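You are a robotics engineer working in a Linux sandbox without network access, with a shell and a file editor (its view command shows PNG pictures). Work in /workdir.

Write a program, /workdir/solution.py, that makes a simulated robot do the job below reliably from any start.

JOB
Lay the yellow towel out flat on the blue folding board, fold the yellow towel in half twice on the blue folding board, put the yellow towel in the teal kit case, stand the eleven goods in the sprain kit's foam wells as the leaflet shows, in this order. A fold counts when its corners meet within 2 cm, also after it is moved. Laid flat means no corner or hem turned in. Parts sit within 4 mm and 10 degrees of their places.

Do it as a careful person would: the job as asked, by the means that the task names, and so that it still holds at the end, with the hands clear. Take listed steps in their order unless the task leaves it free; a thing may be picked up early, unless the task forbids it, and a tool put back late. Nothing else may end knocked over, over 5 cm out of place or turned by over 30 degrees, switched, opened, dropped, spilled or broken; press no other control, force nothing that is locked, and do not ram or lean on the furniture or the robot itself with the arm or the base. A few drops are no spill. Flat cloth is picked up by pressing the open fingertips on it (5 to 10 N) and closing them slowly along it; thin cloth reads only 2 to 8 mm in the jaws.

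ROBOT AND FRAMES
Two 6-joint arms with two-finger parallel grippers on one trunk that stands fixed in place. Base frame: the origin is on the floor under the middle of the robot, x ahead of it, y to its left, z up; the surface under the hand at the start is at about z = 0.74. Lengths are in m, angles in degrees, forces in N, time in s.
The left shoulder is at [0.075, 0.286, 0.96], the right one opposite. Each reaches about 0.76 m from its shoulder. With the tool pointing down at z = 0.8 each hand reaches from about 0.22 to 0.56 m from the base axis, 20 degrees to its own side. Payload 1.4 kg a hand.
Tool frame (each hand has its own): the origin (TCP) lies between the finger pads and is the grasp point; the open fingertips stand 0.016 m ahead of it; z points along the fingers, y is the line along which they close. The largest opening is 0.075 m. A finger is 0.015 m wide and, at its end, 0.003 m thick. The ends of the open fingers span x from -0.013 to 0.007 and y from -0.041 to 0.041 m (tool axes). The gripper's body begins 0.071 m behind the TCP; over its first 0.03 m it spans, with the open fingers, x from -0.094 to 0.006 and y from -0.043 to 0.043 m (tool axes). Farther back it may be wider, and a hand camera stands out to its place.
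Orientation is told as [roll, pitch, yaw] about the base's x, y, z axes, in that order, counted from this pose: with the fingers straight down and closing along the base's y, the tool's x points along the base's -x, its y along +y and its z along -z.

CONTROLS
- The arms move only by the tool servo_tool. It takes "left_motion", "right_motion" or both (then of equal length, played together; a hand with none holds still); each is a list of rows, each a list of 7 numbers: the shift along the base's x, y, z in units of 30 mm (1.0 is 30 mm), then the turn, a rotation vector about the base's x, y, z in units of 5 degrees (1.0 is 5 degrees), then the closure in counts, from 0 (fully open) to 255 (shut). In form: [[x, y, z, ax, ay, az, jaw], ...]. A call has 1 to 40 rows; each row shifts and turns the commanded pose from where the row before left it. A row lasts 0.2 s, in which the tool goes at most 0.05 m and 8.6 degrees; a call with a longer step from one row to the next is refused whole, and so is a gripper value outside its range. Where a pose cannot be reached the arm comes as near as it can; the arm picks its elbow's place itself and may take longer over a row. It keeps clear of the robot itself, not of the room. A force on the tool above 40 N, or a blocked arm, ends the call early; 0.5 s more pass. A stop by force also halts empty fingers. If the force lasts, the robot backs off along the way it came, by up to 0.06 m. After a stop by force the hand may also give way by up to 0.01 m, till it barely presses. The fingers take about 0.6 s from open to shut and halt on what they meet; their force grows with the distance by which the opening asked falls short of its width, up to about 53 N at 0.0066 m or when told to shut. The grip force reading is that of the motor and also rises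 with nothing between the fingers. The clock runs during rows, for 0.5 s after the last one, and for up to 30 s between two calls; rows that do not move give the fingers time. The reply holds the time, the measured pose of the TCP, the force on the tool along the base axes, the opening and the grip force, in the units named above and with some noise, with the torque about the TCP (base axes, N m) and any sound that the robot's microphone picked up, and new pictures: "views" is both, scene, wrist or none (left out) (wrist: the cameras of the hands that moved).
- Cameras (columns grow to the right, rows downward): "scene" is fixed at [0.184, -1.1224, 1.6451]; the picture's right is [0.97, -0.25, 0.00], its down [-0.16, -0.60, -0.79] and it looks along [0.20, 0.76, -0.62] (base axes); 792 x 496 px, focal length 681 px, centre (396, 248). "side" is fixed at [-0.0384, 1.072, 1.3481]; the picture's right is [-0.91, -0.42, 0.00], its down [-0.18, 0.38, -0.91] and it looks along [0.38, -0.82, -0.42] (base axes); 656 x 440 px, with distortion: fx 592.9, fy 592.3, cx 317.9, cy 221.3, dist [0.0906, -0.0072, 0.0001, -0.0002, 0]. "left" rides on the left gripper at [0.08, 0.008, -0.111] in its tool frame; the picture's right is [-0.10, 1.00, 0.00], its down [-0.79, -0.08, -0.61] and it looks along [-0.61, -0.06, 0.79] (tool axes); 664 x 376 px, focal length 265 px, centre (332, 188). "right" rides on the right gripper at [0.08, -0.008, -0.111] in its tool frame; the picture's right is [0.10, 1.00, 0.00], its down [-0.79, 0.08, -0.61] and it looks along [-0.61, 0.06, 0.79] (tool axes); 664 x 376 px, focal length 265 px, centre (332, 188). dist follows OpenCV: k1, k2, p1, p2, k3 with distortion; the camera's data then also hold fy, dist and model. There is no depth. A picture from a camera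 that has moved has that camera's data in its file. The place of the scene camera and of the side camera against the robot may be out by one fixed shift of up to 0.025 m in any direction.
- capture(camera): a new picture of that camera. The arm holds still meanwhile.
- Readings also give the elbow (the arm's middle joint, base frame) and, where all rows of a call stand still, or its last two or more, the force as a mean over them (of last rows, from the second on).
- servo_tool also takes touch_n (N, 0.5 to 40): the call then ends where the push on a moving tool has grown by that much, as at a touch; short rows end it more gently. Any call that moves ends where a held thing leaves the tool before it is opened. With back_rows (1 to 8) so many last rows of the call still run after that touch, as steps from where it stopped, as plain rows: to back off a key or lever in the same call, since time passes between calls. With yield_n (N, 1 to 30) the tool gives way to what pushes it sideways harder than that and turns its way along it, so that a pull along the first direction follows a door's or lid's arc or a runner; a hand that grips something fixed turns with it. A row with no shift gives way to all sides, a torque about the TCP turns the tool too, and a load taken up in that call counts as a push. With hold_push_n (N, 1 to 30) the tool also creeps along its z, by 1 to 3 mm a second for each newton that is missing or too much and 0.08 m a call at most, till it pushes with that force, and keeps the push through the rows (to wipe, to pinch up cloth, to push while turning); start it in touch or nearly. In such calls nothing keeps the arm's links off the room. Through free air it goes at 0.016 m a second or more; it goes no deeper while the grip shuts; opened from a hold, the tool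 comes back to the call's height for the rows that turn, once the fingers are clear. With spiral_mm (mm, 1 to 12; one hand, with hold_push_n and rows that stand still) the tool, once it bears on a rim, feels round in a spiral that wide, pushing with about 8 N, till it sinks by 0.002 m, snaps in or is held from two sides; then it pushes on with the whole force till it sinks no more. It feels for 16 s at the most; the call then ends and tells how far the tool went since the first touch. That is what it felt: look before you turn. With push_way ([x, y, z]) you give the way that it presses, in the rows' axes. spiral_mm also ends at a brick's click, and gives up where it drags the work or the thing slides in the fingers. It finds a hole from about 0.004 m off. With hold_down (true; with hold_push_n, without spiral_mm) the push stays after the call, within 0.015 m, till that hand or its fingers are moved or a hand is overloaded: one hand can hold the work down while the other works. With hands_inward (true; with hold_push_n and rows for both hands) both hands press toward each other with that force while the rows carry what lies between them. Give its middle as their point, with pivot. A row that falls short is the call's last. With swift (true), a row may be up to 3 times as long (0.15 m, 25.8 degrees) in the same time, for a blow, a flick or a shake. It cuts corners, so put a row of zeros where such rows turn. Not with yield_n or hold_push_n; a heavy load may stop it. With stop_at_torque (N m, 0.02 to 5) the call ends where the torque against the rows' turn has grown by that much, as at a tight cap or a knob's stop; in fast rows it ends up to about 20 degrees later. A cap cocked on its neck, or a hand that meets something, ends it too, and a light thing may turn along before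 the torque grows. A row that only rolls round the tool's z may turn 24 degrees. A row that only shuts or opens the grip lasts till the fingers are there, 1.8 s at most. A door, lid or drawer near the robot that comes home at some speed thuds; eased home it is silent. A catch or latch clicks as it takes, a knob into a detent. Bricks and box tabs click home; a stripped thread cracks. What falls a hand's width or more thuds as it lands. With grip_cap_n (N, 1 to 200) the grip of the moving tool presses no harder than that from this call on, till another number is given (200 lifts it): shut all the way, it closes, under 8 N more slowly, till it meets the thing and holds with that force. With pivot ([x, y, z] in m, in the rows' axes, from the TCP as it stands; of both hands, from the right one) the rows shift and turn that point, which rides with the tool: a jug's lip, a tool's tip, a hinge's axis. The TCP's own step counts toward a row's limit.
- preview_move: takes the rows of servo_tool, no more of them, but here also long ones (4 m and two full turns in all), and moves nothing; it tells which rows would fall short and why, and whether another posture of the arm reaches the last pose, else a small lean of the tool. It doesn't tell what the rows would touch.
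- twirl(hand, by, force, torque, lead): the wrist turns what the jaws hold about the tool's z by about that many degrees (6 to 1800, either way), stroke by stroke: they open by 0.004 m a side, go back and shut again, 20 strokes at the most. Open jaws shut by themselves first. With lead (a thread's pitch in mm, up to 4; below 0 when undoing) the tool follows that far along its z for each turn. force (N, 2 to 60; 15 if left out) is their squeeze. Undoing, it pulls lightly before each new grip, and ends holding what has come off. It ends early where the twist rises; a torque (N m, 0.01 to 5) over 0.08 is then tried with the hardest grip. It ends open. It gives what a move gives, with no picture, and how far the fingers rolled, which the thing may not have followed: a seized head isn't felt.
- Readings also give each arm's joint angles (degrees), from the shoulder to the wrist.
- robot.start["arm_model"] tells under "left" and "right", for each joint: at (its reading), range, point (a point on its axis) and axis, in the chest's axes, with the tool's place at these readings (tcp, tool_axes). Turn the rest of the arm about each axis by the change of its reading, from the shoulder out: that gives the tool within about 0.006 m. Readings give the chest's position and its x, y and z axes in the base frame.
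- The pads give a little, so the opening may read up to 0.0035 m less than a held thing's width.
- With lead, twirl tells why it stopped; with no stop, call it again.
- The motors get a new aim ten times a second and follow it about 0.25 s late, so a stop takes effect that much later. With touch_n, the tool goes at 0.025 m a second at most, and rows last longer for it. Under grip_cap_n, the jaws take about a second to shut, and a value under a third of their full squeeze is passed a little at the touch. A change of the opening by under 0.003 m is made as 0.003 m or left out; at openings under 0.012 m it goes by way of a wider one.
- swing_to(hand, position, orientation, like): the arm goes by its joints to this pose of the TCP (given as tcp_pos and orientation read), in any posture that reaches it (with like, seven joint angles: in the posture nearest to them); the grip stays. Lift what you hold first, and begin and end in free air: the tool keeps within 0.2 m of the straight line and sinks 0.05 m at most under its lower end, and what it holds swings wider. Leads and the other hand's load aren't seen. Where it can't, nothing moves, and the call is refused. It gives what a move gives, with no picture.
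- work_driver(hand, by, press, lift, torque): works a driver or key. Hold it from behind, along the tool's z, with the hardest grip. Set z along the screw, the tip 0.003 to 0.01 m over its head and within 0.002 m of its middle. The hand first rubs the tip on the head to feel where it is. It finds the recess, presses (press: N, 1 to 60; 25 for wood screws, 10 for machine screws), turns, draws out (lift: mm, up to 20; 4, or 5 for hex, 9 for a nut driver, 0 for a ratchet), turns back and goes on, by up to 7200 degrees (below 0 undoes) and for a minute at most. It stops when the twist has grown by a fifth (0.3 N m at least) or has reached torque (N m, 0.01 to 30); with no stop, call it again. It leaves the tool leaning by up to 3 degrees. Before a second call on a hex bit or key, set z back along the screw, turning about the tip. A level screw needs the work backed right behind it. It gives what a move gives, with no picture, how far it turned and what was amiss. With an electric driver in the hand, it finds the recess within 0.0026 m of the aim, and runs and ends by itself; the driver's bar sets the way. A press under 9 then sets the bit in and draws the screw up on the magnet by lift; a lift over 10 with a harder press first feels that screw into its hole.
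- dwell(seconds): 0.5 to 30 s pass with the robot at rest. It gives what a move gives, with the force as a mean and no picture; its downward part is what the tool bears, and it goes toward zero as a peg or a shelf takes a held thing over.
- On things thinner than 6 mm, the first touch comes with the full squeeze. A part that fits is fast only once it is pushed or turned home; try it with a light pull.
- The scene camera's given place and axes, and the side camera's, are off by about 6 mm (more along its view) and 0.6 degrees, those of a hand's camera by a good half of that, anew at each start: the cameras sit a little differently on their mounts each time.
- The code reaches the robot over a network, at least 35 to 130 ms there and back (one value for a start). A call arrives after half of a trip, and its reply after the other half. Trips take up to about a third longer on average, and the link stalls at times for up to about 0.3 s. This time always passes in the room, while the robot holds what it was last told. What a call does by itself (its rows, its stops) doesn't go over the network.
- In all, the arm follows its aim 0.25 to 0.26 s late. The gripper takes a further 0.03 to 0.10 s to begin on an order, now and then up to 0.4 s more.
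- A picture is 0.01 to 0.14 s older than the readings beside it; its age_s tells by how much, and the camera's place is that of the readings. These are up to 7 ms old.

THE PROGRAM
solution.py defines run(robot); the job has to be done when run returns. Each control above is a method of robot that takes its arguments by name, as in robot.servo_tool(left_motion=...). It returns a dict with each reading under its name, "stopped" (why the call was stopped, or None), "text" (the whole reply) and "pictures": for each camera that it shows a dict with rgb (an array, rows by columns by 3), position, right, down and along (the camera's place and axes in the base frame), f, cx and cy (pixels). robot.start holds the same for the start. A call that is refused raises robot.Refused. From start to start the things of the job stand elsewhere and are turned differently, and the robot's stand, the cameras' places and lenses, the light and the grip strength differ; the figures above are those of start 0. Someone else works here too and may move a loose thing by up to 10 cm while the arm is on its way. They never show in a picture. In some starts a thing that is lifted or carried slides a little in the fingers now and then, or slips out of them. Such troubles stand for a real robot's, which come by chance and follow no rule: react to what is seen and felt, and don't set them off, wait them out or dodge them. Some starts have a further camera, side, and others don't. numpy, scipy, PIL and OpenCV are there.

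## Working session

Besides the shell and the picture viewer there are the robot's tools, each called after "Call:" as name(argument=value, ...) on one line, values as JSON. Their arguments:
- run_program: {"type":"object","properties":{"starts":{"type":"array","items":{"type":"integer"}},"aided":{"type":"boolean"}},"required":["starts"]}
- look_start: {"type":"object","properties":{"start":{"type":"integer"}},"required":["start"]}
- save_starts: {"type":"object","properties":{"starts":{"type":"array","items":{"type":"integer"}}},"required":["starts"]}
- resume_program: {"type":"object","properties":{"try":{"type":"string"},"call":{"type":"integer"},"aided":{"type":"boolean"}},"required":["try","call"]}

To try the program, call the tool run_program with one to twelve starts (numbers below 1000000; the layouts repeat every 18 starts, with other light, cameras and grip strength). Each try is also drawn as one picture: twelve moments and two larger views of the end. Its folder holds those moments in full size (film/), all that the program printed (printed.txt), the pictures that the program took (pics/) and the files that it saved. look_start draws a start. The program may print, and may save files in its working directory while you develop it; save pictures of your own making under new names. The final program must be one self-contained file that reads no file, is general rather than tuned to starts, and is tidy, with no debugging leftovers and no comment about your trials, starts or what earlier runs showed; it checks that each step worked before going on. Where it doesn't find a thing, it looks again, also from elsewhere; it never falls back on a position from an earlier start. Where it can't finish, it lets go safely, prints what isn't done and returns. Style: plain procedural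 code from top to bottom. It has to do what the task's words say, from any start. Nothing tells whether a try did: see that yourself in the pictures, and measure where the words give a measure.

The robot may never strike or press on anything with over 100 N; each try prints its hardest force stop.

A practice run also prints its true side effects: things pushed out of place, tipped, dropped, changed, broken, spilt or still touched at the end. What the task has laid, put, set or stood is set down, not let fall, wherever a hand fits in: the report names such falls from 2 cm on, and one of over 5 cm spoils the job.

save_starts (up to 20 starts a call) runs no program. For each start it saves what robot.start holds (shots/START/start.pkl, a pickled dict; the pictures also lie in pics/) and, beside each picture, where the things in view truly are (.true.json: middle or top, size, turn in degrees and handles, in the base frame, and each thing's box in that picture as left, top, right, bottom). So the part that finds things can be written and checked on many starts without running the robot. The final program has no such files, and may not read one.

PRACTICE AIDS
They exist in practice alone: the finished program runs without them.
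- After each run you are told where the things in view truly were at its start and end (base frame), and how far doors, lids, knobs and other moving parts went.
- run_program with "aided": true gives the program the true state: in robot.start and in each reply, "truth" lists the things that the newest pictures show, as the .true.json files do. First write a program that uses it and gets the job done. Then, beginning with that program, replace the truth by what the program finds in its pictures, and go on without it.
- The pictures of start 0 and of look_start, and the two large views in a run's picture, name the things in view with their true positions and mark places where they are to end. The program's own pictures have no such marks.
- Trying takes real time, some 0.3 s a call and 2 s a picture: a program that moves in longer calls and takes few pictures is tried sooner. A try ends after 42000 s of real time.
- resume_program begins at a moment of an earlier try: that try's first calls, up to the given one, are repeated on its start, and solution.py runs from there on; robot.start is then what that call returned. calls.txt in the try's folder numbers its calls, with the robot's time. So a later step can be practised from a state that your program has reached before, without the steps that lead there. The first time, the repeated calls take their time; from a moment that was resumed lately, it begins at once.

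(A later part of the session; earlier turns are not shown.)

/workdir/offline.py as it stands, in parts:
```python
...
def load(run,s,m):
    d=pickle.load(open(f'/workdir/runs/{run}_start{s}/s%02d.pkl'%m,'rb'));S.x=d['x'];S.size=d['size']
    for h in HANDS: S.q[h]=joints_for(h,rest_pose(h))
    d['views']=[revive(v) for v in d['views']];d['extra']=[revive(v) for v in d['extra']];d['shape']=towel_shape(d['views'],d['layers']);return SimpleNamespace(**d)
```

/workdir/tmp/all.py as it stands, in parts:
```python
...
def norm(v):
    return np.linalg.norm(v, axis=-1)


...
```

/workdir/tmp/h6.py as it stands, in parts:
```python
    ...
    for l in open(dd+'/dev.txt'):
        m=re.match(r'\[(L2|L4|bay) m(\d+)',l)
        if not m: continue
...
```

```bash
cd /workdir; for s in 36 37 38 39 40 41 42 43 44 45 46; do echo "== $s"; grep -E '^(top|\[L2|\[L4|\[bay|gap)' runs/027_start$s/dev.txt | sed -E 's/^\[(L2|L4|bay) (m[0-9]+).*/\1 \2/' | tr '\n' ' ' | sed -E 's/(L2|L4|bay) m/\n\1 m/g' | grep -E '^(L2)'; done; grep -n -B8 -A12 'L2 m21' runs/027_start40/dev.txt | cut -c1-330
```

```text
== 36
L2 m6 top h1 [-2.  1.] true 3 [[-2, 1], [0, 4]] gap 2.2 top h2 [-6.  1.] true 8 [[0, 1], [-9, -1]] gap 6.1 
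L2 m12 top h4 [ 1. -3.] true 5 [[3, 5], [2, 0]] gap 3.2 top h5 [-4. -2.] true 5 [[-2, -3], [-7, -4]] gap 4.5 
L2 m26 top h8 [-1. -1.] true 4 [[3, 1], [-1, 2]] gap 1.4 top h9 [ 1. -1.] true 2 [[0, -5], [-2, -4]] gap 1.4 
== 37
L2 m5 top h1 [ 0. -2.] true 5 [[0, -5], [-5, -2]] gap 2.0 top h2 [-6.  1.] true 12 [[3, -2], [-9, -4]] gap 6.1 
L2 m14 top h5 [1. 0.] true 8 [[-9, 2], [-1, 1]] gap 1.0 top h6 [-3.  1.] true 9 [[3, -8], [-3, -1]] gap 3.2 
== 38
L2 m6 top h1 [-2.  0.] true 12 [[-16, 0], [-4, 1]] gap 2.0 top h2 [-2.  0.] true 13 [[2, -14], [-3, -2]] gap 2.0 
L2 m11 top h4 [-1.  0.] true 4 [[0, -4], [-2, 0]] gap 1.0 top h5 [-4.  0.] true 9 [[3, 2], [-6, -2]] gap 4.0 
L2 m17 top h8 [-1.  0.] true 2 [[-2, -3], [-2, 0]] gap 1.0 top h9 [-8.  0.] true 12 [[1, -9], [-9, -1]] gap 8.0 
== 39
L2 m5 top h1 [-6. -1.] true 3 [[0, -5], [-1, -2]] gap 6.1 top h2 [-9.  1.] true 10 [[2, 1], [-8, -2]] gap 9.1 
L2 m14 top h5 [1. 1.] true 8 [[-4, -9], [-4, 0]] gap 1.4 top h6 [-8. -8.] true 13 [[3, -12], [-9, -4]] gap 11.3 
L2 m23 top h9 [-1.  1.] true 7 [[2, -7], [-1, -1]] gap 1.4 top h10 [-7.  0.] true 11 [[3, -5], [-8, -1]] gap 7.0 
== 40
L2 m12 top h1 [-2.  0.] true 7 [[-2, -6], [0, 1]] gap 2.0 top h2 [-7.  1.] true 14 [[2, -13], [-8, -2]] gap 7.1 
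L2 m21 top h5 [ 1. -3.] true 3 [[-2, -4], [1, -2]] gap 3.2 top h6 [-9.  0.] true 28 [[-8, 2], [10, -20]] gap 9.0 
== 41
L2 m6 top h1 [ 0. -1.] true 8 [[3, -9], [1, -1]] gap 1.0 top h2 [ 0. -1.] true 5 [[2, -1], [-3, -3]] gap 1.0 
L2 m20 top h5 [-1.  1.] true 5 [[2, -2], [-2, 2]] gap 1.4 top h6 [-6.  0.] true 11 [[3, -3], [-8, -3]] gap 6.0 
L2 m28 top h8 [0. 1.] true 2 [[-2, -1], [0, 1]] gap 1.0 top h9 [-5.  1.] true 10 [[3, -4], [-7, -6]] gap 5.1 
== 42
L2 m18 top h1 [0. 0.] true 3 [[-6, -1], [-4, 1]] gap 0.0 top h2 [-2.  1.] true 19 [[6, -21], [-3, -4]] gap 2.2 
== 43
L2 m6 top h1 [-7.  0.] true 5 [[0, -7], [-3, -3]] gap 7.0 top h2 [-10.  -2.] true 9 [[0, -4], [-9, -3]] gap 10.2 
L2 m7 top h3 [1. 0.] true 5 [[-2, -6], [-5, -2]] gap 1.0 top h4 [-9.  1.] true 9 [[2, -4], [-7, -3]] gap 9.1 
L2 m21 top h6 [1. 0.] true 9 [[0, -13], [-3, -5]] gap 1.0 top h7 [-8. -2.] true 9 [[1, -3], [-8, -3]] gap 8.2 
== 44
L2 m14 top h1 [-1. -2.] true 11 [[-6, -4], [-17, 0]] gap 2.2 top h2 [-2.  1.] true 8 [[3, -10], [-4, -6]] gap 2.2 
L2 m20 top h3 [-1. -2.] true 0 [[1, -2], [1, -2]] gap 2.2 top h4 [-2. -3.] true 2 [[-3, -5], [-1, -3]] gap 3.6 
== 45
L2 m15 top h1 [1. 1.] true 2 [[1, 0], [-1, 0]] gap 1.4 top h2 [-4.  0.] true 7 [[1, -1], [-4, -7]] gap 4.0 
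L2 m30 top h5 [1. 0.] true 7 [[-1, -6], [-3, 2]] gap 1.0 top h6 [-5. -1.] true 10 [[2, -6], [-8, -3]] gap 5.1 
== 46
L2 m8 top h1 [-1.  0.] true 3 [[0, -4], [-2, -1]] gap 1.0 top h2 [-8.  0.] true 6 [[1, -2], [-5, -3]] gap 8.0 
L2 m15 top h5 [-1. -1.] true 6 [[-2, -7], [-2, -1]] gap 1.4 top h6 [-5. -1.] true 17 [[5, -18], [-4, -3]] gap 5.1 
145-before [[550, 365, 3], [253, 346, 3], [276, 69, 3], [566, 92, 11]]
146-close r 2.7 t9 s-4,0 z1 l 3.4 t5 s-2,0 z1
147-after [[545, 368, 3], [281, 325, 58], [298, 74, 37], [565, 91, 10]]
148-held r 2.7 d[ 16 239] l 2.9 d[ 20 251]
149-flip 1 [('r', array([276.,  73.]), array([25., 16.]), array([570.,  93.])), ('l', array([256., 347.]), array([ 29., -17.]), array([550., 364.]))]
150-end [('r', array([534., 116., 762.]), array([570.,  93.])), ('l', array([523., 355., 765.]), array([547., 366.]))] [[549, 367, 3], [520, 353, 38], [533, 102, 20], [565, 91, 10]]
151-mid [('r', [570.0, 107.0], [[546, 368, 3], [401, 343, 132], [417, 92, 120], [565, 91, 10]]), ('l', [546.0, 366.0], [[546, 368, 3], [401, 343, 132], [417, 92, 120], [565, 91, 10]])]
152-
153:[L2 m21 c355 t849 r101 sp0.49/0.51 v111] [ 28 280] [[548, 367, 3], [550, 370, 10], [584, 110, 4], [564, 90, 7]] [0.15  0.289]
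154-snapshot 355
155-top h5 [ 1. -3.] true 3 [[-2, -4], [1, -2]]
156-gap 3.2
157-top h6 [-9.  0.] true 28 [[-8, 2], [10, -20]]
158-gap 9.0
159-stage 1 True
160-before [[548, 367, 3], [550, 370, 10], [584, 110, 4], [564, 90, 7]]
161-close l 8.5 t18 s-14,-1 z1
162-after [[552, 357, 3], [554, 360, 10], [576, 118, 44], [552, 107, 12]]
163-held l 7.4 d[35 55]
164-flip 2 [('l', array([583., 102.]), array([-59.,  39.]), array([549., 372.]))]
165-end [('l', array([505., 304., 769.]), array([553., 363.]))] [[553, 354, 3], [555, 357, 10], [560, 320, 45], [531, 282, 27]]
```

```bash
cd /workdir; cat > tmp/q8.py <<'EOF'
import sys,re,glob,numpy as np,pickle
from numpy import array
E=[]
for d in sorted(glob.glob(f'/workdir/runs/027_start*')):
    L=[l.strip() for l in open(d+'/dev.txt')];s=d.split('start')[-1];goals=None
    for l in L:
        if l.startswith('end') and "'r'" in l: goals={h:g/1000 for h,t,g in eval(re.search(r'\[\(.*\)\]',l)[0])}
        if l.startswith('[L4') or l.startswith('[L1'): goals=None
        if l.startswith('top') and goals:
            h=pickle.load(open(d+'/h%02d.pkl'%int(l.split()[1][1:]),'rb'))
            if h['layers']!=2 or h['top'] is None: continue
            a=h['axis'];R=np.array([[np.cos(a),-np.sin(a)],[np.sin(a),np.cos(a)]]);top=h['point']+R@h['top']
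            k=min(goals,key=lambda k:np.linalg.norm(goals[k]-top));C=np.array(h['T']['own_corners']);C=C[np.argsort(np.linalg.norm(C[:,:2]-top,axis=1))[:2]];C=C[np.argsort(C[:,2])]
            e=(top-goals[k])*1000;t=(C[1]-C[0])[:2]*1000
            if np.linalg.norm(t+e)<np.linalg.norm(t-e) and np.linalg.norm(t)>15:t=-t
            print(s,k,'est',e.round(),'%.0f'%np.linalg.norm(e),'true',t.round(),'%.0f'%np.linalg.norm(t),'goal err',((goals[k]-C[0,:2])*1000).round(),'top err',((top-C[1,:2])*1000).round());E.append((k=='r',*(e-t)))
E=np.array(E)
for k in (0,1): print(k,E[E[:,0]==k,1:].mean(0),E[E[:,0]==k,1:].std(0))
EOF
python3 tmp/q8.py
```

```text
36 l est [-1.  1.] 1 true [2. 3.] 4 goal err [ 1. -1.] top err [-2. -3.]
36 r est [-3.  7.] 7 true [-3.  8.] 9 goal err [ 3. -1.] top err [ 3. -2.]
36 l est [ 1. -6.] 6 true [-2. -5.] 5 goal err [-4. -2.] top err [-1. -3.]
36 r est [-11.   2.] 12 true [-1.  5.] 5 goal err [12.  0.] top err [ 2. -3.]
36 l est [-9. -1.] 9 true [-4.  1.] 4 goal err [ 5. -1.] top err [ 0. -3.]
36 r est [-5. -4.] 6 true [1. 2.] 2 goal err [9. 3.] top err [ 3. -3.]
37 l est [1. 3.] 3 true [-5.  2.] 5 goal err [-1.  0.] top err [5. 1.]
37 r est [-1.  5.] 5 true [-3. 12.] 12 goal err [3. 5.] top err [ 5. -2.]
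37 l est [ 9. -1.] 9 true [ 8. -1.] 8 goal err [ 1. -1.] top err [ 2. -1.]
37 r est [-1.  1.] 2 true [7. 6.] 9 goal err [10.  4.] top err [ 2. -1.]
38 l est [11.  0.] 11 true [12.  1.] 12 goal err [3. 0.] top err [ 2. -1.]
38 r est [7. 4.] 8 true [12.  5.] 13 goal err [7. 0.] top err [ 2. -1.]
38 l est [4. 3.] 5 true [-2.  4.] 4 goal err [-5.  1.] top err [ 1. -0.]
38 r est [-10.   4.] 11 true [-4.  9.] 10 goal err [8. 3.] top err [ 2. -2.]
38 l est [3. 4.] 5 true [1. 2.] 2 goal err [-1. -2.] top err [1. 0.]
38 r est [1. 5.] 5 true [9. 9.] 13 goal err [9. 3.] top err [ 1. -1.]
39 l est [-4.  1.] 4 true [-1.  3.] 3 goal err [-2.  3.] top err [-5.  1.]
39 r est [-6.  9.] 11 true [-3. 10.] 10 goal err [6. 2.] top err [3. 1.]
39 l est [6. 9.] 11 true [0. 9.] 9 goal err [-1.  1.] top err [5. 1.]
39 r est [-9.  8.] 12 true [ 8. 11.] 14 goal err [13.  2.] top err [-4. -1.]
39 l est [1. 7.] 7 true [-4.  6.] 7 goal err [-5.  1.] top err [0. 2.]
39 r est [3. 8.] 9 true [ 3. 11.] 11 goal err [1. 2.] top err [ 1. -1.]
40 l est [5. 5.] 7 true [2. 7.] 7 goal err [-5.  1.] top err [-2. -1.]
40 r est [1. 4.] 4 true [11. 10.] 15 goal err [13.  5.] top err [ 3. -1.]
40 l est [3. 3.] 4 true [2. 3.] 4 goal err [-1. -1.] top err [ 0. -1.]
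40 r est [12. 18.] 22 true [20. 20.] 28 goal err [-14. -17.] top err [18. 21.]
41 l est [2. 4.] 4 true [-2.  8.] 8 goal err [-5.  4.] top err [-1. -0.]
41 r est [-10.  -1.] 11 true [-1.  5.] 5 goal err [11.  3.] top err [ 2. -3.]
41 l est [6. 0.] 6 true [-4.  4.] 6 goal err [-9.  3.] top err [ 1. -1.]
41 r est [-9.  3.] 9 true [ 0. 11.] 11 goal err [12.  6.] top err [ 3. -2.]
41 l est [9. 1.] 9 true [2. 2.] 3 goal err [-7.  1.] top err [ 0. -0.]
41 r est [-2.  2.] 3 true [-2. 10.] 10 goal err [7. 6.] top err [ 7. -2.]
42 l est [4. 2.] 5 true [2. 3.] 4 goal err [2. 0.] top err [ 4. -1.]
42 r est [11.  9.] 14 true [15. 12.] 19 goal err [9. 3.] top err [5. 0.]
43 l est [-1.  5.] 5 true [-3.  4.] 5 goal err [-6.  2.] top err [-4.  3.]
43 r est [-8. -0.] 8 true [1. 9.] 9 goal err [10. 10.] top err [1. 1.]
43 l est [9. 4.] 10 true [-3.  4.] 5 goal err [-6.  2.] top err [6. 2.]
43 r est [-5.  1.] 5 true [1. 9.] 9 goal err [10. 10.] top err [4. 2.]
43 l est [ 8. 11.] 14 true [-2.  9.] 9 goal err [-6.  2.] top err [4. 4.]
43 r est [-10.   4.] 11 true [1. 9.] 9 goal err [12.  5.] top err [1. 0.]
44 l est [17. -3.] 17 true [-11.   4.] 12 goal err [-12.   5.] top err [16. -2.]
44 r est [1. 4.] 4 true [4. 7.] 8 goal err [10.  1.] top err [ 7. -2.]
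44 l est [ 1. -3.] 4 true [0. 0.] 0 goal err [-3.  3.] top err [-2. -0.]
44 r est [-13.  -2.] 13 true [ 2. -2.] 3 goal err [15.  1.] top err [0. 1.]
45 l est [-2.  1.] 2 true [-2.  0.] 2 goal err [2. 0.] top err [2. 1.]
45 r est [-16.   4.] 17 true [-6.  5.] 8 goal err [17.  1.] top err [ 7. -0.]
45 l est [5. 7.] 8 true [-3.  7.] 8 goal err [-3. -1.] top err [ 5. -1.]
45 r est [ 0. 10.] 10 true [ 2. 10.] 10 goal err [ 4. -2.] top err [ 2. -2.]
46 l est [2. 2.] 3 true [-2.  3.] 4 goal err [-2.  2.] top err [2. 1.]
46 r est [-9.  8.] 12 true [0. 6.] 6 goal err [12.  1.] top err [3. 3.]
46 l est [-6.  8.] 10 true [-1.  6.] 6 goal err [ 6. -2.] top err [1. 0.]
46 r est [0. 1.] 1 true [14. 10.] 17 goal err [16. 10.] top err [2. 1.]
0 [ 4.01237194 -0.88739889] [6.41228493 2.14229838]
1 [-6.90622564 -4.05768709] [4.73430593 2.99804573]
```

```bash
cd /workdir; cat src/a_core.py
```

```text
"""Flatten and fold the towel, put it in the sprain kit's case, and stand the goods in their wells.

Lengths are in metres and angles in radians. A pose is a pair (position, rotation matrix) in the base frame.
"""
from contextlib import suppress
from functools import cache
from types import SimpleNamespace

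import cv2
import numpy as np
from scipy import ndimage
from scipy.optimize import least_squares
from scipy.spatial.transform import Rotation

DEG = np.pi / 180
UP = np.array([0.0, 0.0, 1.0])
HANDS = ("left", "right")
SIDE = {"left": 1, "right": -1}
OTHER = {"left": "right", "right": "left"}

# The arms and their hands.
SHOULDER_UP = 0.0409
SHOULDER = np.array([0.02, 0.0, 0.0])
UPPER_ARM = np.array([0.0, 0.0, 0.264])
FOREARM = np.array([0.245, 0.0, 0.06])
WRIST = np.array([0.074, 0.0, 0.0])
HAND = np.array([0.1663, 0.0, -0.044])
STRAIGHT = -np.arctan2(FOREARM[0], FOREARM[2])
TOOL_AXES = np.array([[0.0, 0.0, 1.0], [0.0, 1.0, 0.0], [-1.0, 0.0, 0.0]])
POINTING_DOWN = np.diag([-1.0, 1.0, -1.0])
FINGERTIPS = np.array([0.004, 0.0, 0.016])
OPEN = 0.075
JOINT_FRICTION = np.array([0.3, 1.7, 1.05, 1.35, 1.05, 1.15]) * DEG
STIFFNESS = np.array([80, 80, 80, 20, 20, 20])
BEAM_MIDDLE, BEAM_HALF = np.array([0.04, 0.0, 0.82]), np.array([0.122, 0.435, 0.034])
HOME = np.array([0, 15, 0, 72, 0, 0]) * DEG

# The table, the board and the case. The case's x runs from the towel's bay to the foam.
TABLE_Z = 0.74
BOARD_HALF, BOARD_Z = np.array([0.1883, 0.2083]), 0.746
CASE_HALF, RIM_Z, FOAM_Z, FLOOR_Z = np.array([0.168, 0.110]), 0.763, 0.7575, 0.744
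BAY_MIDDLE, BAY_HALF = np.array([-0.0625, 0.0]), np.array([0.102, 0.106])
WELL_PLAY = 0.001

# Half the width (and half the depth, for the box) and the height of each kind of goods.
GOODS = {
    "bandage": (0.021, 0.050),
    "jar": (0.0195, 0.041),
    "can": (0.0175, 0.090),
    "roll": (0.021, 0.025),
    "box": (0.011, 0.055),
    "vial": (0.008, 0.052),
}
BOX_HALF = np.array([0.020, 0.011])

# The leaflet's plan, in its order: which kind goes where in the case.
WELLS = [
    ("bandage", (0.135, 0.0795)), ("bandage", (0.135, 0.0265)),
    ("jar", (0.135, -0.0787)), ("can", (0.135, -0.0265)),
    ("roll", (0.076, 0.0795)), ("roll", (0.076, 0.0265)),
    ("box", (0.076, -0.0177)),
    ("vial", (0.0911, -0.0568)), ("vial", (0.0911, -0.0878)),
    ("vial", (0.0611, -0.0568)), ("vial", (0.0611, -0.0878)),
]

S = SimpleNamespace()


class Stuck(Exception):
    """A step cannot be finished."""


class Missed(Exception):
    """A grip did not take, or did not hold."""


# ---------------------------------------------------------------------------------------------- geometry

def rotation(axis, angle):
    """Rotation matrices about the x, y or z axis."""
    i, j = (axis + 1) % 3, (axis + 2) % 3
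    m = np.zeros(np.shape(angle) + (3, 3))
    m[..., axis, axis] = 1
    m[..., i, i] = m[..., j, j] = np.cos(angle)
    m[..., j, i] = np.sin(angle)
    m[..., i, j] = -m[..., j, i]
    return m


def rot_x(a):
    return rotation(0, a)


def rot_y(a):
    return rotation(1, a)


def rot_z(a):
    return rotation(2, a)


def turned(axes, v):
    return (axes @ np.asarray(v, float)[..., None])[..., 0]


def placed(points, pose):
    return pose[0][..., None, :] + points @ np.swapaxes(pose[1], -1, -2)


def stack(*parts):
    return np.stack(np.broadcast_arrays(*parts), -1)


def combinations(*options):
    return [grid.ravel() for grid in np.meshgrid(*options, indexing="ij")]


def turn_of(vector):
    return cv2.Rodrigues(np.asarray(vector, float))[0]


def vector_of(turn):
    return Rotation.from_matrix(turn).as_rotvec()


def wrap(a, period=2 * np.pi):
    return (a + period / 2) % period - period / 2


def norm(v):
    return np.linalg.norm(v, axis=-1)


def unit(v):
    return v / (norm(v)[..., None] + 1e-12)


def heading_of(v):
    return np.arctan2(v[..., 1], v[..., 0])


def direction(a):
    return np.stack([np.cos(a), np.sin(a)], -1)


def at_height(xy, z):
    xy = np.asarray(xy, float)[..., :2]
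    return np.concatenate([xy, np.broadcast_to(z, xy.shape[:-1])[..., None]], -1)


def from_frame(frame, xy):
    """Points given in a level frame (x, y, yaw), in the base frame."""
    return np.asarray(xy)[..., :2] @ rot_z(frame[2])[:2, :2].T + frame[:2]


def to_frame(frame, xy):
    return (np.asarray(xy)[..., :2] - frame[:2]) @ rot_z(frame[2])[:2, :2]


def outside_box(xy, half):
    """Signed distance from a centred rectangle or box."""
    d = np.abs(xy) - half
    return norm(np.maximum(d, 0)) + np.minimum(d.max(-1), 0)


def attitude(heading, tilt):
    """Tool axes that close on a level line across `heading`, the fingers leaning that way by `tilt`."""
    return rot_z(heading) @ rot_y(-tilt) @ POINTING_DOWN


def blend(a, b, share):
    return a[0] + (b[0] - a[0]) * share, turn_of(vector_of(b[1] @ a[1].T) * share) @ a[1]


# -------------------------------------------------------------------------------------------- kinematics

def arm_points(hand, q):
    """The elbow, the two wrist joints and the TCP, with the tool's axes, for one set of joint angles or many."""
    swing, pitches = rot_z(q[..., 0]), np.cumsum(q[..., 1:4], -1)
    upper, fore, wrist = (swing @ rot_y(pitches[..., i]) for i in range(3))
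    tool = wrist @ rot_z(q[..., 4]) @ rot_x(q[..., 5])
    elbow = S.base[hand] + swing @ SHOULDER + upper @ UPPER_ARM
    joint = elbow + fore @ FOREARM
    centre = joint + wrist @ WRIST
    return elbow, joint, centre, centre + tool @ HAND, tool @ TOOL_AXES


def forward(hand, q):
    return arm_points(hand, q)[3:]


def inverse(hand, pose):
    """The joint angles for one pose or many; the elbow comes out straight where it is too far."""
    tool = pose[1] @ TOOL_AXES.T
    centre = pose[0] - S.base[hand] - tool @ HAND
    swing = heading_of(centre)
    m = rot_z(-swing) @ tool
    pitch, yaw = np.arctan2(-m[..., 2, 0], m[..., 0, 0]), np.arcsin(np.clip(m[..., 1, 0], -1, 1))
    roll = np.arctan2(-m[..., 1, 2], m[..., 1, 1])
    out = norm(centre[..., :2]) - SHOULDER[0] - WRIST[0] * np.cos(pitch)
    up = centre[..., 2] + WRIST[0] * np.sin(pitch)
    a, b = norm(UPPER_ARM), norm(FOREARM)
    bend = np.arccos(np.clip((out ** 2 + up ** 2 - a ** 2 - b ** 2) / (2 * a * b), -1, 1))
    shoulder = np.arctan2(out, up) - np.arctan2(b * np.sin(bend), a + b * np.cos(bend))
    elbow = bend + STRAIGHT
    return stack(swing, shoulder, elbow, pitch - shoulder - elbow, yaw, roll)


def jacobian(hand, q):
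    places = forward(hand, q + np.vstack([np.zeros(6), 1e-6 * np.eye(6)]))[0]
    return (places[1:] - places[0]).T / 1e-6


def joints_for(hand, pose):
    """The motor angles that put the real tool at a pose."""
    part = S.x[PART[hand]]
    q = inverse(hand, (pose[0] - part[SHIFT], pose[1]))
    return q - joint_errors(part, q, S.play[hand]) - S.slack[hand]


def turns_for(hand, shift):
    """How the joints turn for each metre that the tool shifts along a vector."""
    tcp, axes = forward(hand, S.q[hand])
    return (inverse(hand, (tcp + 0.01 * shift, axes)) - S.q[hand]) / 0.01


def room_of(hand, q):
    """How far the joints stay from their ends and the elbow from being stretched."""
    low, high = S.limits[hand]
    return np.minimum(np.minimum(q - low, high - q).min(-1), 0.36 * (q[..., 2] - STRAIGHT - 11 * DEG))


def tool_pose(hand):
    return real_pose(hand, S.x[PART[hand]], S.q[hand], S.play[hand], S.slack[hand])


def bearing(hand, xy):
    return heading_of(np.asarray(xy)[..., :2] - S.base[hand][:2])


def opening(hand):
    return S.reply[hand + "_gripper_width"]


def read_pose(reply, hand):
    turn = Rotation.from_euler("xyz", reply[hand + "_orientation"], degrees=True).as_matrix()
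    return np.array(reply[hand + "_tcp_pos"]), turn @ POINTING_DOWN


def take_readings(reply):
    S.reply = reply
    S.q = {hand: inverse(hand, read_pose(reply, hand)) for hand in HANDS}


def set_up(robot):
    S.__dict__.clear()
    S.robot, S.base, S.limits, S.play, S.jaw, S.aim, S.friction, S.doubt = robot, {}, {}, {}, {}, {}, {}, {}
    for hand in HANDS:
        model = robot.start["arm_model"][hand]
        S.base[hand] = np.round(robot.start["chest position"], 3) + model["point"][0] + SHOULDER_UP * UP
        ends = (np.delete(model["range"], 2, 0).T - [0, 0, 90, 0, 90, 0]) * DEG
        S.limits[hand] = np.sort(ends * [-SIDE[hand], 1, 1, 1, SIDE[hand], -SIDE[hand]], 0)
        S.play[hand], S.jaw[hand], S.aim[hand] = np.zeros(6), OPEN, read_pose(robot.start, hand)
        S.friction[hand] = JOINT_FRICTION.copy()
        S.doubt[hand] = np.eye(2) * (0.2 * JOINT_FRICTION[:, None, None]) ** 2
    take_readings(robot.start)
```

```bash
cd /workdir; cat src/c_move.py
```

```text
# ------------------------------------------------------------------------------------------------ motion
# The joints stick, so each one is aimed ahead of its goal by its friction. A small filter for each joint
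# keeps track of that friction and of where the motors are aimed.

def jaw_count(width):
    return float(np.clip(255 * (1 - width / OPEN), 0, 255))


def rows_for(hand, path, widths, push):
    """Rows that lead the motors along a path of joint angles, and how far each joint last turns one way."""
    q, friction, rows, run = S.q[hand], S.friction[hand], [], np.zeros(6)
    give = push @ jacobian(hand, q) / STIFFNESS
    play = np.clip((inverse(hand, S.aim[hand]) - q) / friction, -1, 1)
    beyond = inverse(hand, S.aim[hand]) - q - play * friction
    for goal, width in zip(path, widths):
        play = np.clip(play + (goal - q) / (0.06 * DEG), -1, 1)
        run = np.where(run * (goal - q) >= 0, run, 0) + goal - q
        beyond = np.where(goal == q, beyond, give)
        q, last, S.aim[hand] = goal, S.aim[hand], forward(hand, goal + friction * play + beyond)
        turn = vector_of(S.aim[hand][1] @ last[1].T)
        rows.append([*(S.aim[hand][0] - last[0]) / 0.03, *turn / (5 * DEG), jaw_count(width)])
    return np.array(rows), run


def learn_friction(hand, run, travel):
    aim, ways = inverse(hand, S.aim[hand]), np.sign(run)
    for j in np.flatnonzero(np.abs(run) > 0.3 * DEG):
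        change = min(travel[j] / (15 * DEG), 1) + 0.05
        doubt = S.doubt[hand][j] + np.diag([1, 0.2]) * change * (0.2 * JOINT_FRICTION[j]) ** 2
        slope = np.array([1, ways[j]])
        gain = doubt @ slope / (slope @ doubt @ slope + (0.04 * DEG + 0.07 * JOINT_FRICTION[j]) ** 2)
        surprise = aim[j] - S.q[hand][j] - ways[j] * S.friction[hand][j]
        change = np.clip(gain[1] * surprise, -0.15 * JOINT_FRICTION[j], 0.15 * JOINT_FRICTION[j])
        S.friction[hand][j] = np.clip(S.friction[hand][j] + change, 0.5 * JOINT_FRICTION[j], 1.5 * JOINT_FRICTION[j])
        S.doubt[hand][j] = doubt - np.outer(gain, slope @ doubt)
        aim[j] -= gain[0] * surprise
    S.aim[hand] = forward(hand, aim)


def split_rows(rows):
    """The same motion, with every row that is too long for one step cut into parts."""
    sizes = np.max([np.maximum(norm(r[:, :3]) / 1.6, norm(r[:, 3:6]) / 1.65) for r in rows.values()], 0)
    parts = np.maximum(np.ceil(sizes), 1).astype(int)
    return {hand: np.repeat(r / np.c_[np.tile(parts[:, None], 6), np.ones(len(r))], parts, 0)
            for hand, r in rows.items()}


def send(rows, **options):
    """Play rows for one hand or both; tells whether they ran to their end."""
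    rows = split_rows(rows)
    for first in range(0, len(next(iter(rows.values()))), 40):
        motions = {hand + "_motion": r[first:first + 40].tolist() for hand, r in rows.items()}
        take_readings(S.robot.servo_tool(**motions, **options))
        if S.reply["stopped"] or "out of reach" in S.reply["text"]:
            return False
    return True


def follow(paths, widths=None, free=True, pushes=None, **options):
    """Move one hand or both along paths of joint angles, with the openings and pushes that go with them."""
    rows, runs, before = {}, {}, S.q
    for hand, path in paths.items():
        width = np.broadcast_to((widths or {}).get(hand, S.jaw[hand]), len(path))
        rows[hand], runs[hand] = rows_for(hand, path, width, pushes[hand] if pushes else np.zeros(3))
        S.jaw[hand] = width[-1]
    done = send(rows, **options)
    for hand, run in runs.items():
        S.play[hand] = np.where(np.abs(run) > 0.3 * DEG, np.sign(run), S.play[hand])
        if not done:
            S.aim[hand] = forward(hand, S.q[hand] + (0 if S.reply["stopped"] else S.friction[hand] * S.play[hand]))
        if not done or "hold_push_n" in options:
            S.doubt[hand][:, 0, 0] += (2 * DEG) ** 2
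        elif free and not pushes:
            learn_friction(hand, run, np.abs(S.q[hand] - before[hand]))
    return done


def pursue(paths, widths=None, **options):
    """Follow paths to their ends, going on where an arm only lags, and swerving where it comes too near the robot."""
    paths = {hand: np.array(path) for hand, path in paths.items()}
    widths = {hand: np.broadcast_to((widths or {}).get(hand, S.jaw[hand]), len(path)) for hand, path in paths.items()}
    for _ in range(5):
        if follow(paths, widths, **options):
            return True
        stop = S.reply["stopped"]
        if stop and "blocked" not in stop and "left the tool" not in stop:
            break
        if any(S.jaw[hand] == 0 and opening(hand) < 0.001 for hand in paths):
            break
        reached = sum(norm(path - S.q[hand]) for hand, path in paths.items()).argmin() + (not stop)
        if not stop and all(norm(forward(hand, path[-1])[0] - forward(hand, S.q[hand])[0]) < 0.02
                            for hand, path in paths.items()):
            return True
        for hand, path in paths.items():
            paths[hand], widths[hand] = path[min(reached, len(path) - 1):], widths[hand][min(reached, len(path) - 1):]
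            if "robot's body" in S.reply["text"]:
                fading = np.maximum(1 - np.arange(len(paths[hand])) / 8, 0)[:, None]
                paths[hand] = paths[hand] + fading * (np.linalg.pinv(jacobian(hand, S.q[hand])) @ [0.012, 0, 0])
    return False


def shares_of(length, stride, ease):
    """How far along a way each row ends; the last rows get shorter when easing out."""
    last = [step for step in (0.002, 0.006, 0.015) if ease and step < stride]
    while sum(last) >= length and last:
        last.pop()
    count = int(np.ceil((length - sum(last)) / stride + 1e-9))
    return np.cumsum([(length - sum(last)) / count + 1e-9] * count + last[::-1]) / (length + 1e-9 * count)


def way_between(hand, a, b):
    """The length of a move, in which turns of the tool and of the joints count as well."""
    turns = np.abs(joints_for(hand, b) - joints_for(hand, a)) * [0.3, 0.4, 0.35, 0.3, 0.3, 0.3]
    return max(norm(b[0] - a[0]), 0.3 * norm(vector_of(b[1] @ a[1].T)), turns.max())


def paths_through(plans, stride):
    """Joint paths for one hand or both in straight lines through their poses, `stride` at most in each row."""
    now = {hand: tool_pose(hand) for hand in plans}
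    paths = {hand: [] for hand in plans}
    legs = list(zip(*plans.values()))
    for poses, leg_stride in zip(legs, np.broadcast_to(stride, len(legs))):
        length = max(way_between(hand, now[hand], pose) for hand, pose in zip(plans, poses))
        for hand, pose in zip(plans, poses):
            shares = shares_of(length, leg_stride, poses is legs[-1])
            paths[hand] += [joints_for(hand, blend(now[hand], pose, share)) for share in shares]
            now[hand] = pose
    return paths


def glide(plans, stride=0.03, widths=None, **options):
    return follow(paths_through(plans, stride), widths, **options)


def settle(poses, within):
    """Aim again for as long as the hands stand too far beside their poses."""
    for _ in range(3):
        off = {hand: [pose] for hand, pose in poses.items() if norm((pose[0] - tool_pose(hand)[0])[:2]) > within}
        if not off or not glide(off, 0.01):
            break


def swing(poses, widths=None):
    """Move one hand or both through free air, each joint evenly."""
    length = max(way_between(hand, tool_pose(hand), pose) for hand, pose in poses.items())
    shares = shares_of(length, 0.04, True)[:, None]
    return follow({hand: S.q[hand] + (joints_for(hand, pose) - S.q[hand]) * shares
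                   for hand, pose in poses.items()}, widths)


def work_jaws(widths, **options):
    """Change the openings row by row while the hands stay where they are."""
    return follow({hand: [S.q[hand]] * len(widths[hand]) for hand in widths}, widths, **options)


def bear_down(hands, force):
    """Aim the motors so that the hands press straight down on what they touch, without sliding."""
    rows = {}
    for hand in hands:
        give = -force * jacobian(hand, S.q[hand])[2] / STIFFNESS + S.friction[hand] * np.eye(6)[1]
        last, S.aim[hand] = S.aim[hand], forward(hand, S.q[hand] + give)
        step = np.r_[(S.aim[hand][0] - last[0]) / 0.03, vector_of(S.aim[hand][1] @ last[1].T) / (5 * DEG)]
        rows[hand] = np.tile(np.r_[step / 3, jaw_count(S.jaw[hand])], (3, 1))
    send(rows)


def shifted(pose, shift):
    return pose[0] + shift, pose[1]


def look(camera):
    picture = S.robot.capture(camera=camera)["pictures"][camera]
    if camera in HANDS:
        tcp, axes = read_pose(S.reply, camera)
        place, turn = S.mount[camera]
        S.mount[camera] = place + np.clip(axes.T @ (picture["position"] - tcp) - place, -7e-4, 7e-4) / 5, turn
    view = make_view(camera, picture)
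    locate(view)
    if camera in HANDS:
        S.slack[camera] = view.slack[:6]
    return view


# ---------------------------------------------------------------------------------------- choosing poses

def strain_of(hand, q):
    """A cost for postures near the joints' ends or with a stretched elbow."""
    room = room_of(hand, q)
    return np.where(room > 1.5 * DEG, np.maximum(1 - room / (14 * DEG), 0) ** 2, np.inf)


def leaning(heading, toward, tilt, roll=0.0):
    """Tool axes that close across `heading`, rolled about it, with the fingers leaning toward another heading."""
    return rot_z(toward) @ rot_y(-tilt) @ rot_z(heading - toward) @ rot_x(roll) @ POINTING_DOWN


def hand_corners(hand, width):
    """Points that bound a hand and its camera, in the tool's axes, without the fingertips."""
    finger = np.vstack([(FINGER[:8] + FINGER[4:12]) / 2, FINGER[4:]]) + [0, width / 2, 0]
    camera = S.mount[hand][0] + stack(*combinations(*[(-0.012, 0.012)] * 3))
    return np.vstack([finger, finger * [1, -1, 1], PALM, camera])


def furniture_gap(points):
    """The free distance from points down to the board or the case's rim, and ahead to the leaflet."""
    local = to_frame(S.x[CASE], points)
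    over_case = (outside_box(local, CASE_HALF) < 0.008) & (outside_box(local - BAY_MIDDLE, BAY_HALF) > -0.006)
    ahead = S.x[BOARD][0] + BOARD_HALF[0] + 0.02 + 0.35 * (points[..., 2] - TABLE_Z) - points[..., 0]
    return np.minimum(points[..., 2] - np.where(over_case, RIM_Z, BOARD_Z), ahead).min(-1)


def easiest(hand, tip, axes, cost, width, other=None):
    """The easiest of these tool axes for having the fingertips at a point; gives the pose and its cost."""
    places = np.broadcast_to(tip - axes @ FINGERTIPS, axes.shape[:-1])
    q = joints_for(hand, (places, axes))
    cost = cost + 2 * strain_of(hand, q)
    best = np.argsort(cost)[:600]
    corners = placed(hand_corners(hand, width), (places[best], axes[best]))
    if other is not None:
        gap = arm_gap(hand, q[best], other)
        cost[best] += np.where(gap > -0.04, np.minimum(gap / 0.03, 0) ** 2, np.inf)
    cost[best[(furniture_gap(corners) < 0.003) | (body_gap(hand, q[best]) < 0)]] = np.inf
    best = best[cost[best].argmin()]
    return (places[best], axes[best]), cost[best]


def pose_for_tip(hand, tip, heading, roll=0.0, tilt=10 * DEG):
    """The easiest pose with the fingertips at a point, closing about across a heading, and its cost."""
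    turns, leans, tilts = combinations(np.arange(-90, 91, 10) * DEG, np.array([-25, 0, 25]) * DEG,
                                       np.arange(-45, 88, 3) * DEG)
    axes = leaning(heading + turns, bearing(hand, tip) + leans, tilts, roll)
    return easiest(hand, tip, axes, turns ** 2 + 0.3 * leans ** 2 + 0.7 * (tilts - tilt) ** 2, 0.03)


def tip_of(hand):
    tcp, axes = tool_pose(hand)
    return tcp + axes @ FINGERTIPS


def heading_now(hand):
    return heading_of(tool_pose(hand)[1][:, 1]) - np.pi / 2


def roll_now(hand):
    return np.arcsin(tool_pose(hand)[1][2, 1])


def sight_error(camera, points):
    """About how far off points on the table come out when seen from a camera's place."""
    sight = camera - points
    steep = np.maximum(sight[..., 2] / norm(sight), 0.05)
    return np.hypot(0.0045 * norm(sight), 0.004 * np.sqrt(1 - steep ** 2)) / steep


def viewpoint(hand, points, lowest, tried=()):
    """A pose from which a hand's camera sees as many of the points as it can, closely and steeply."""
    middle = (points.min(0) + points.max(0)) / 2
    turns, tilts, distances, columns, rows = combinations(
        np.arange(-90, 91, 22.5) * DEG, np.arange(-24, 66, 8) * DEG, np.geomspace(0.17, 0.6, 9),
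        [-0.6, 0, 0.6], [-0.45, -0.2])
    axes = attitude(bearing(hand, middle) + turns, tilts)
    place, turn = camera_mount(hand, S.x)
    cameras = middle - turned(axes @ turn, unit(stack(columns, rows, 1))) * distances[:, None]
    places = cameras - axes @ place
    q = joints_for(hand, (places, axes))
    fit = np.isfinite(strain_of(hand, q)) & (np.minimum(places[:, 2], cameras[:, 2] - 0.02) > lowest)
    fit &= (body_gap(hand, q) > 0.02) & (arm_gap(hand, q, S.q[OTHER[hand]]) > 0)
    fit &= np.all([norm(places - place) > 0.04 for place in tried], 0)
    fit[fit] = furniture_gap(placed(hand_corners(hand, OPEN), (places[fit], axes[fit]))) > 0.025
    if not fit.any():
        raise Stuck("there is no place to look from")
    axes, places, cameras, q = axes[fit], places[fit], cameras[fit, None], q[fit]
    local = (points - cameras) @ axes @ turn
    uv = S.lens[hand][1] + S.lens[hand][0] * local[..., :2] / np.maximum(local[..., 2:], 1e-3)
    hidden = grow(hand_outline(hand, OPEN), 6).astype(np.float32)
    seen = in_sight(SimpleNamespace(centre=S.lens[hand][1], hidden=hidden), uv) & (uv[..., 1] > 10)
    seen &= ~behind_beam(cameras, points)
    errors = np.where(seen, np.minimum(sight_error(cameras, points), 0.009), 0.012).mean(1)
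    best = (errors / 0.002 + strain_of(hand, q) + 0.15 * np.abs(q - S.q[hand]).max(1)).argmin()
    return places[best], axes[best]


def arm_balls(hand, q):
    """The centres of balls that roughly cover an arm: its forearm, its wrist, its hand and its camera."""
    elbow, joint, centre, tcp, axes = arm_points(hand, q)
    links = [elbow + (joint - elbow) * share for share in (0, 0.25, 0.5, 0.75, 1)] + [centre]
    parts = [(-0.044, 0, -0.115), (-0.044, 0, -0.06), (-0.01, 0.04, -0.015), (-0.01, -0.04, -0.015), S.mount[hand][0]]
    return np.stack(links + [tcp + axes @ part for part in parts], -2)


def arm_gap(hand, q, other_q):
    """How much closer an arm in these postures may come to the other arm with room to spare."""
    radii = np.array([0.12, 0.12, 0.11, 0.1, 0.1, 0.1, 0.085, 0.085, 0.055, 0.055, 0.045])
    apart = norm(arm_balls(hand, q)[..., None, :] - arm_balls(OTHER[hand], other_q))
    return (apart - radii - radii[:, None]).min((-1, -2))


def body_gap(hand, q):
    """How much closer a hand in these postures may come to the robot's beam, post and shoulder."""
    centres, radii = arm_balls(hand, q)[..., 5:, :], np.array([0.06, 0.055, 0.068, 0.03, 0.03, 0.042])
    shoulder = centres - S.base[hand]
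    shoulder[..., 2] = np.maximum(shoulder[..., 2] - 0.05, 0)
    gaps = [outside_box(centres - BEAM_MIDDLE, BEAM_HALF), norm(centres[..., :2]) - 0.05, norm(shoulder) - 0.056]
    return (np.min(gaps, 0) - radii).min(-1)


def rest_pose(hand):
    heading = 40 * DEG * SIDE[hand]
    return at_height(S.base[hand][:2] + 0.27 * direction(heading), 1.02), attitude(heading, 10 * DEG)


def travel(hand, pose, width=None):
    """Go to a pose through free air, first rising if the hand is low; tells whether it got there."""
    if tool_pose(hand)[0][2] < BOARD_Z + 0.08:
        glide({hand: [shifted(tool_pose(hand), (BOARD_Z + 0.11 - tool_pose(hand)[0][2]) * UP)]})
    return swing({hand: pose}, None if width is None else {hand: width})


def park(hand):
    """Take a hand out of the way, moving the other one first if that hinders it."""
    if norm(tool_pose(hand)[0] - rest_pose(hand)[0]) > 0.03 and not travel(hand, rest_pose(hand), OPEN):
        for each in (OTHER[hand], hand):
            travel(each, rest_pose(each), OPEN)


def look_at(hand, points, lowest, tried):
    """A picture of some points from a place that has not been tried yet."""
    pose = viewpoint(hand, points, lowest, tried)
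    tried.append(pose[0])
    travel(hand, pose, 0 if S.held else OPEN)
    return look(hand)


def patch(middle, half):
    return level_grid(middle, half, np.min(half) / 3).reshape(-1, 2)


def find_case(hand):
    """Make sure of the case's place with a hand's camera."""
    tried = []
    for _ in range(4):
        view = look_at(hand, at_height(from_frame(S.x[CASE], patch((0, 0), CASE_HALF + 0.02)), RIM_Z), 0.93, tried)
        if not view.case_seen:
            views = [view, look("scene")]
            S.x[CASE] = rough_place(views, CASE_HALF, FOAM_Z, "teal", S.x[CASE][2] + np.arange(-60, 61, 5) * DEG)
            S.cov[CASE, CASE] += np.diag([0.02, 0.02, 0.1]) ** 2
            locate(view)
        if view.case_seen:
            return view
    raise Stuck("the case is not to be found")
```

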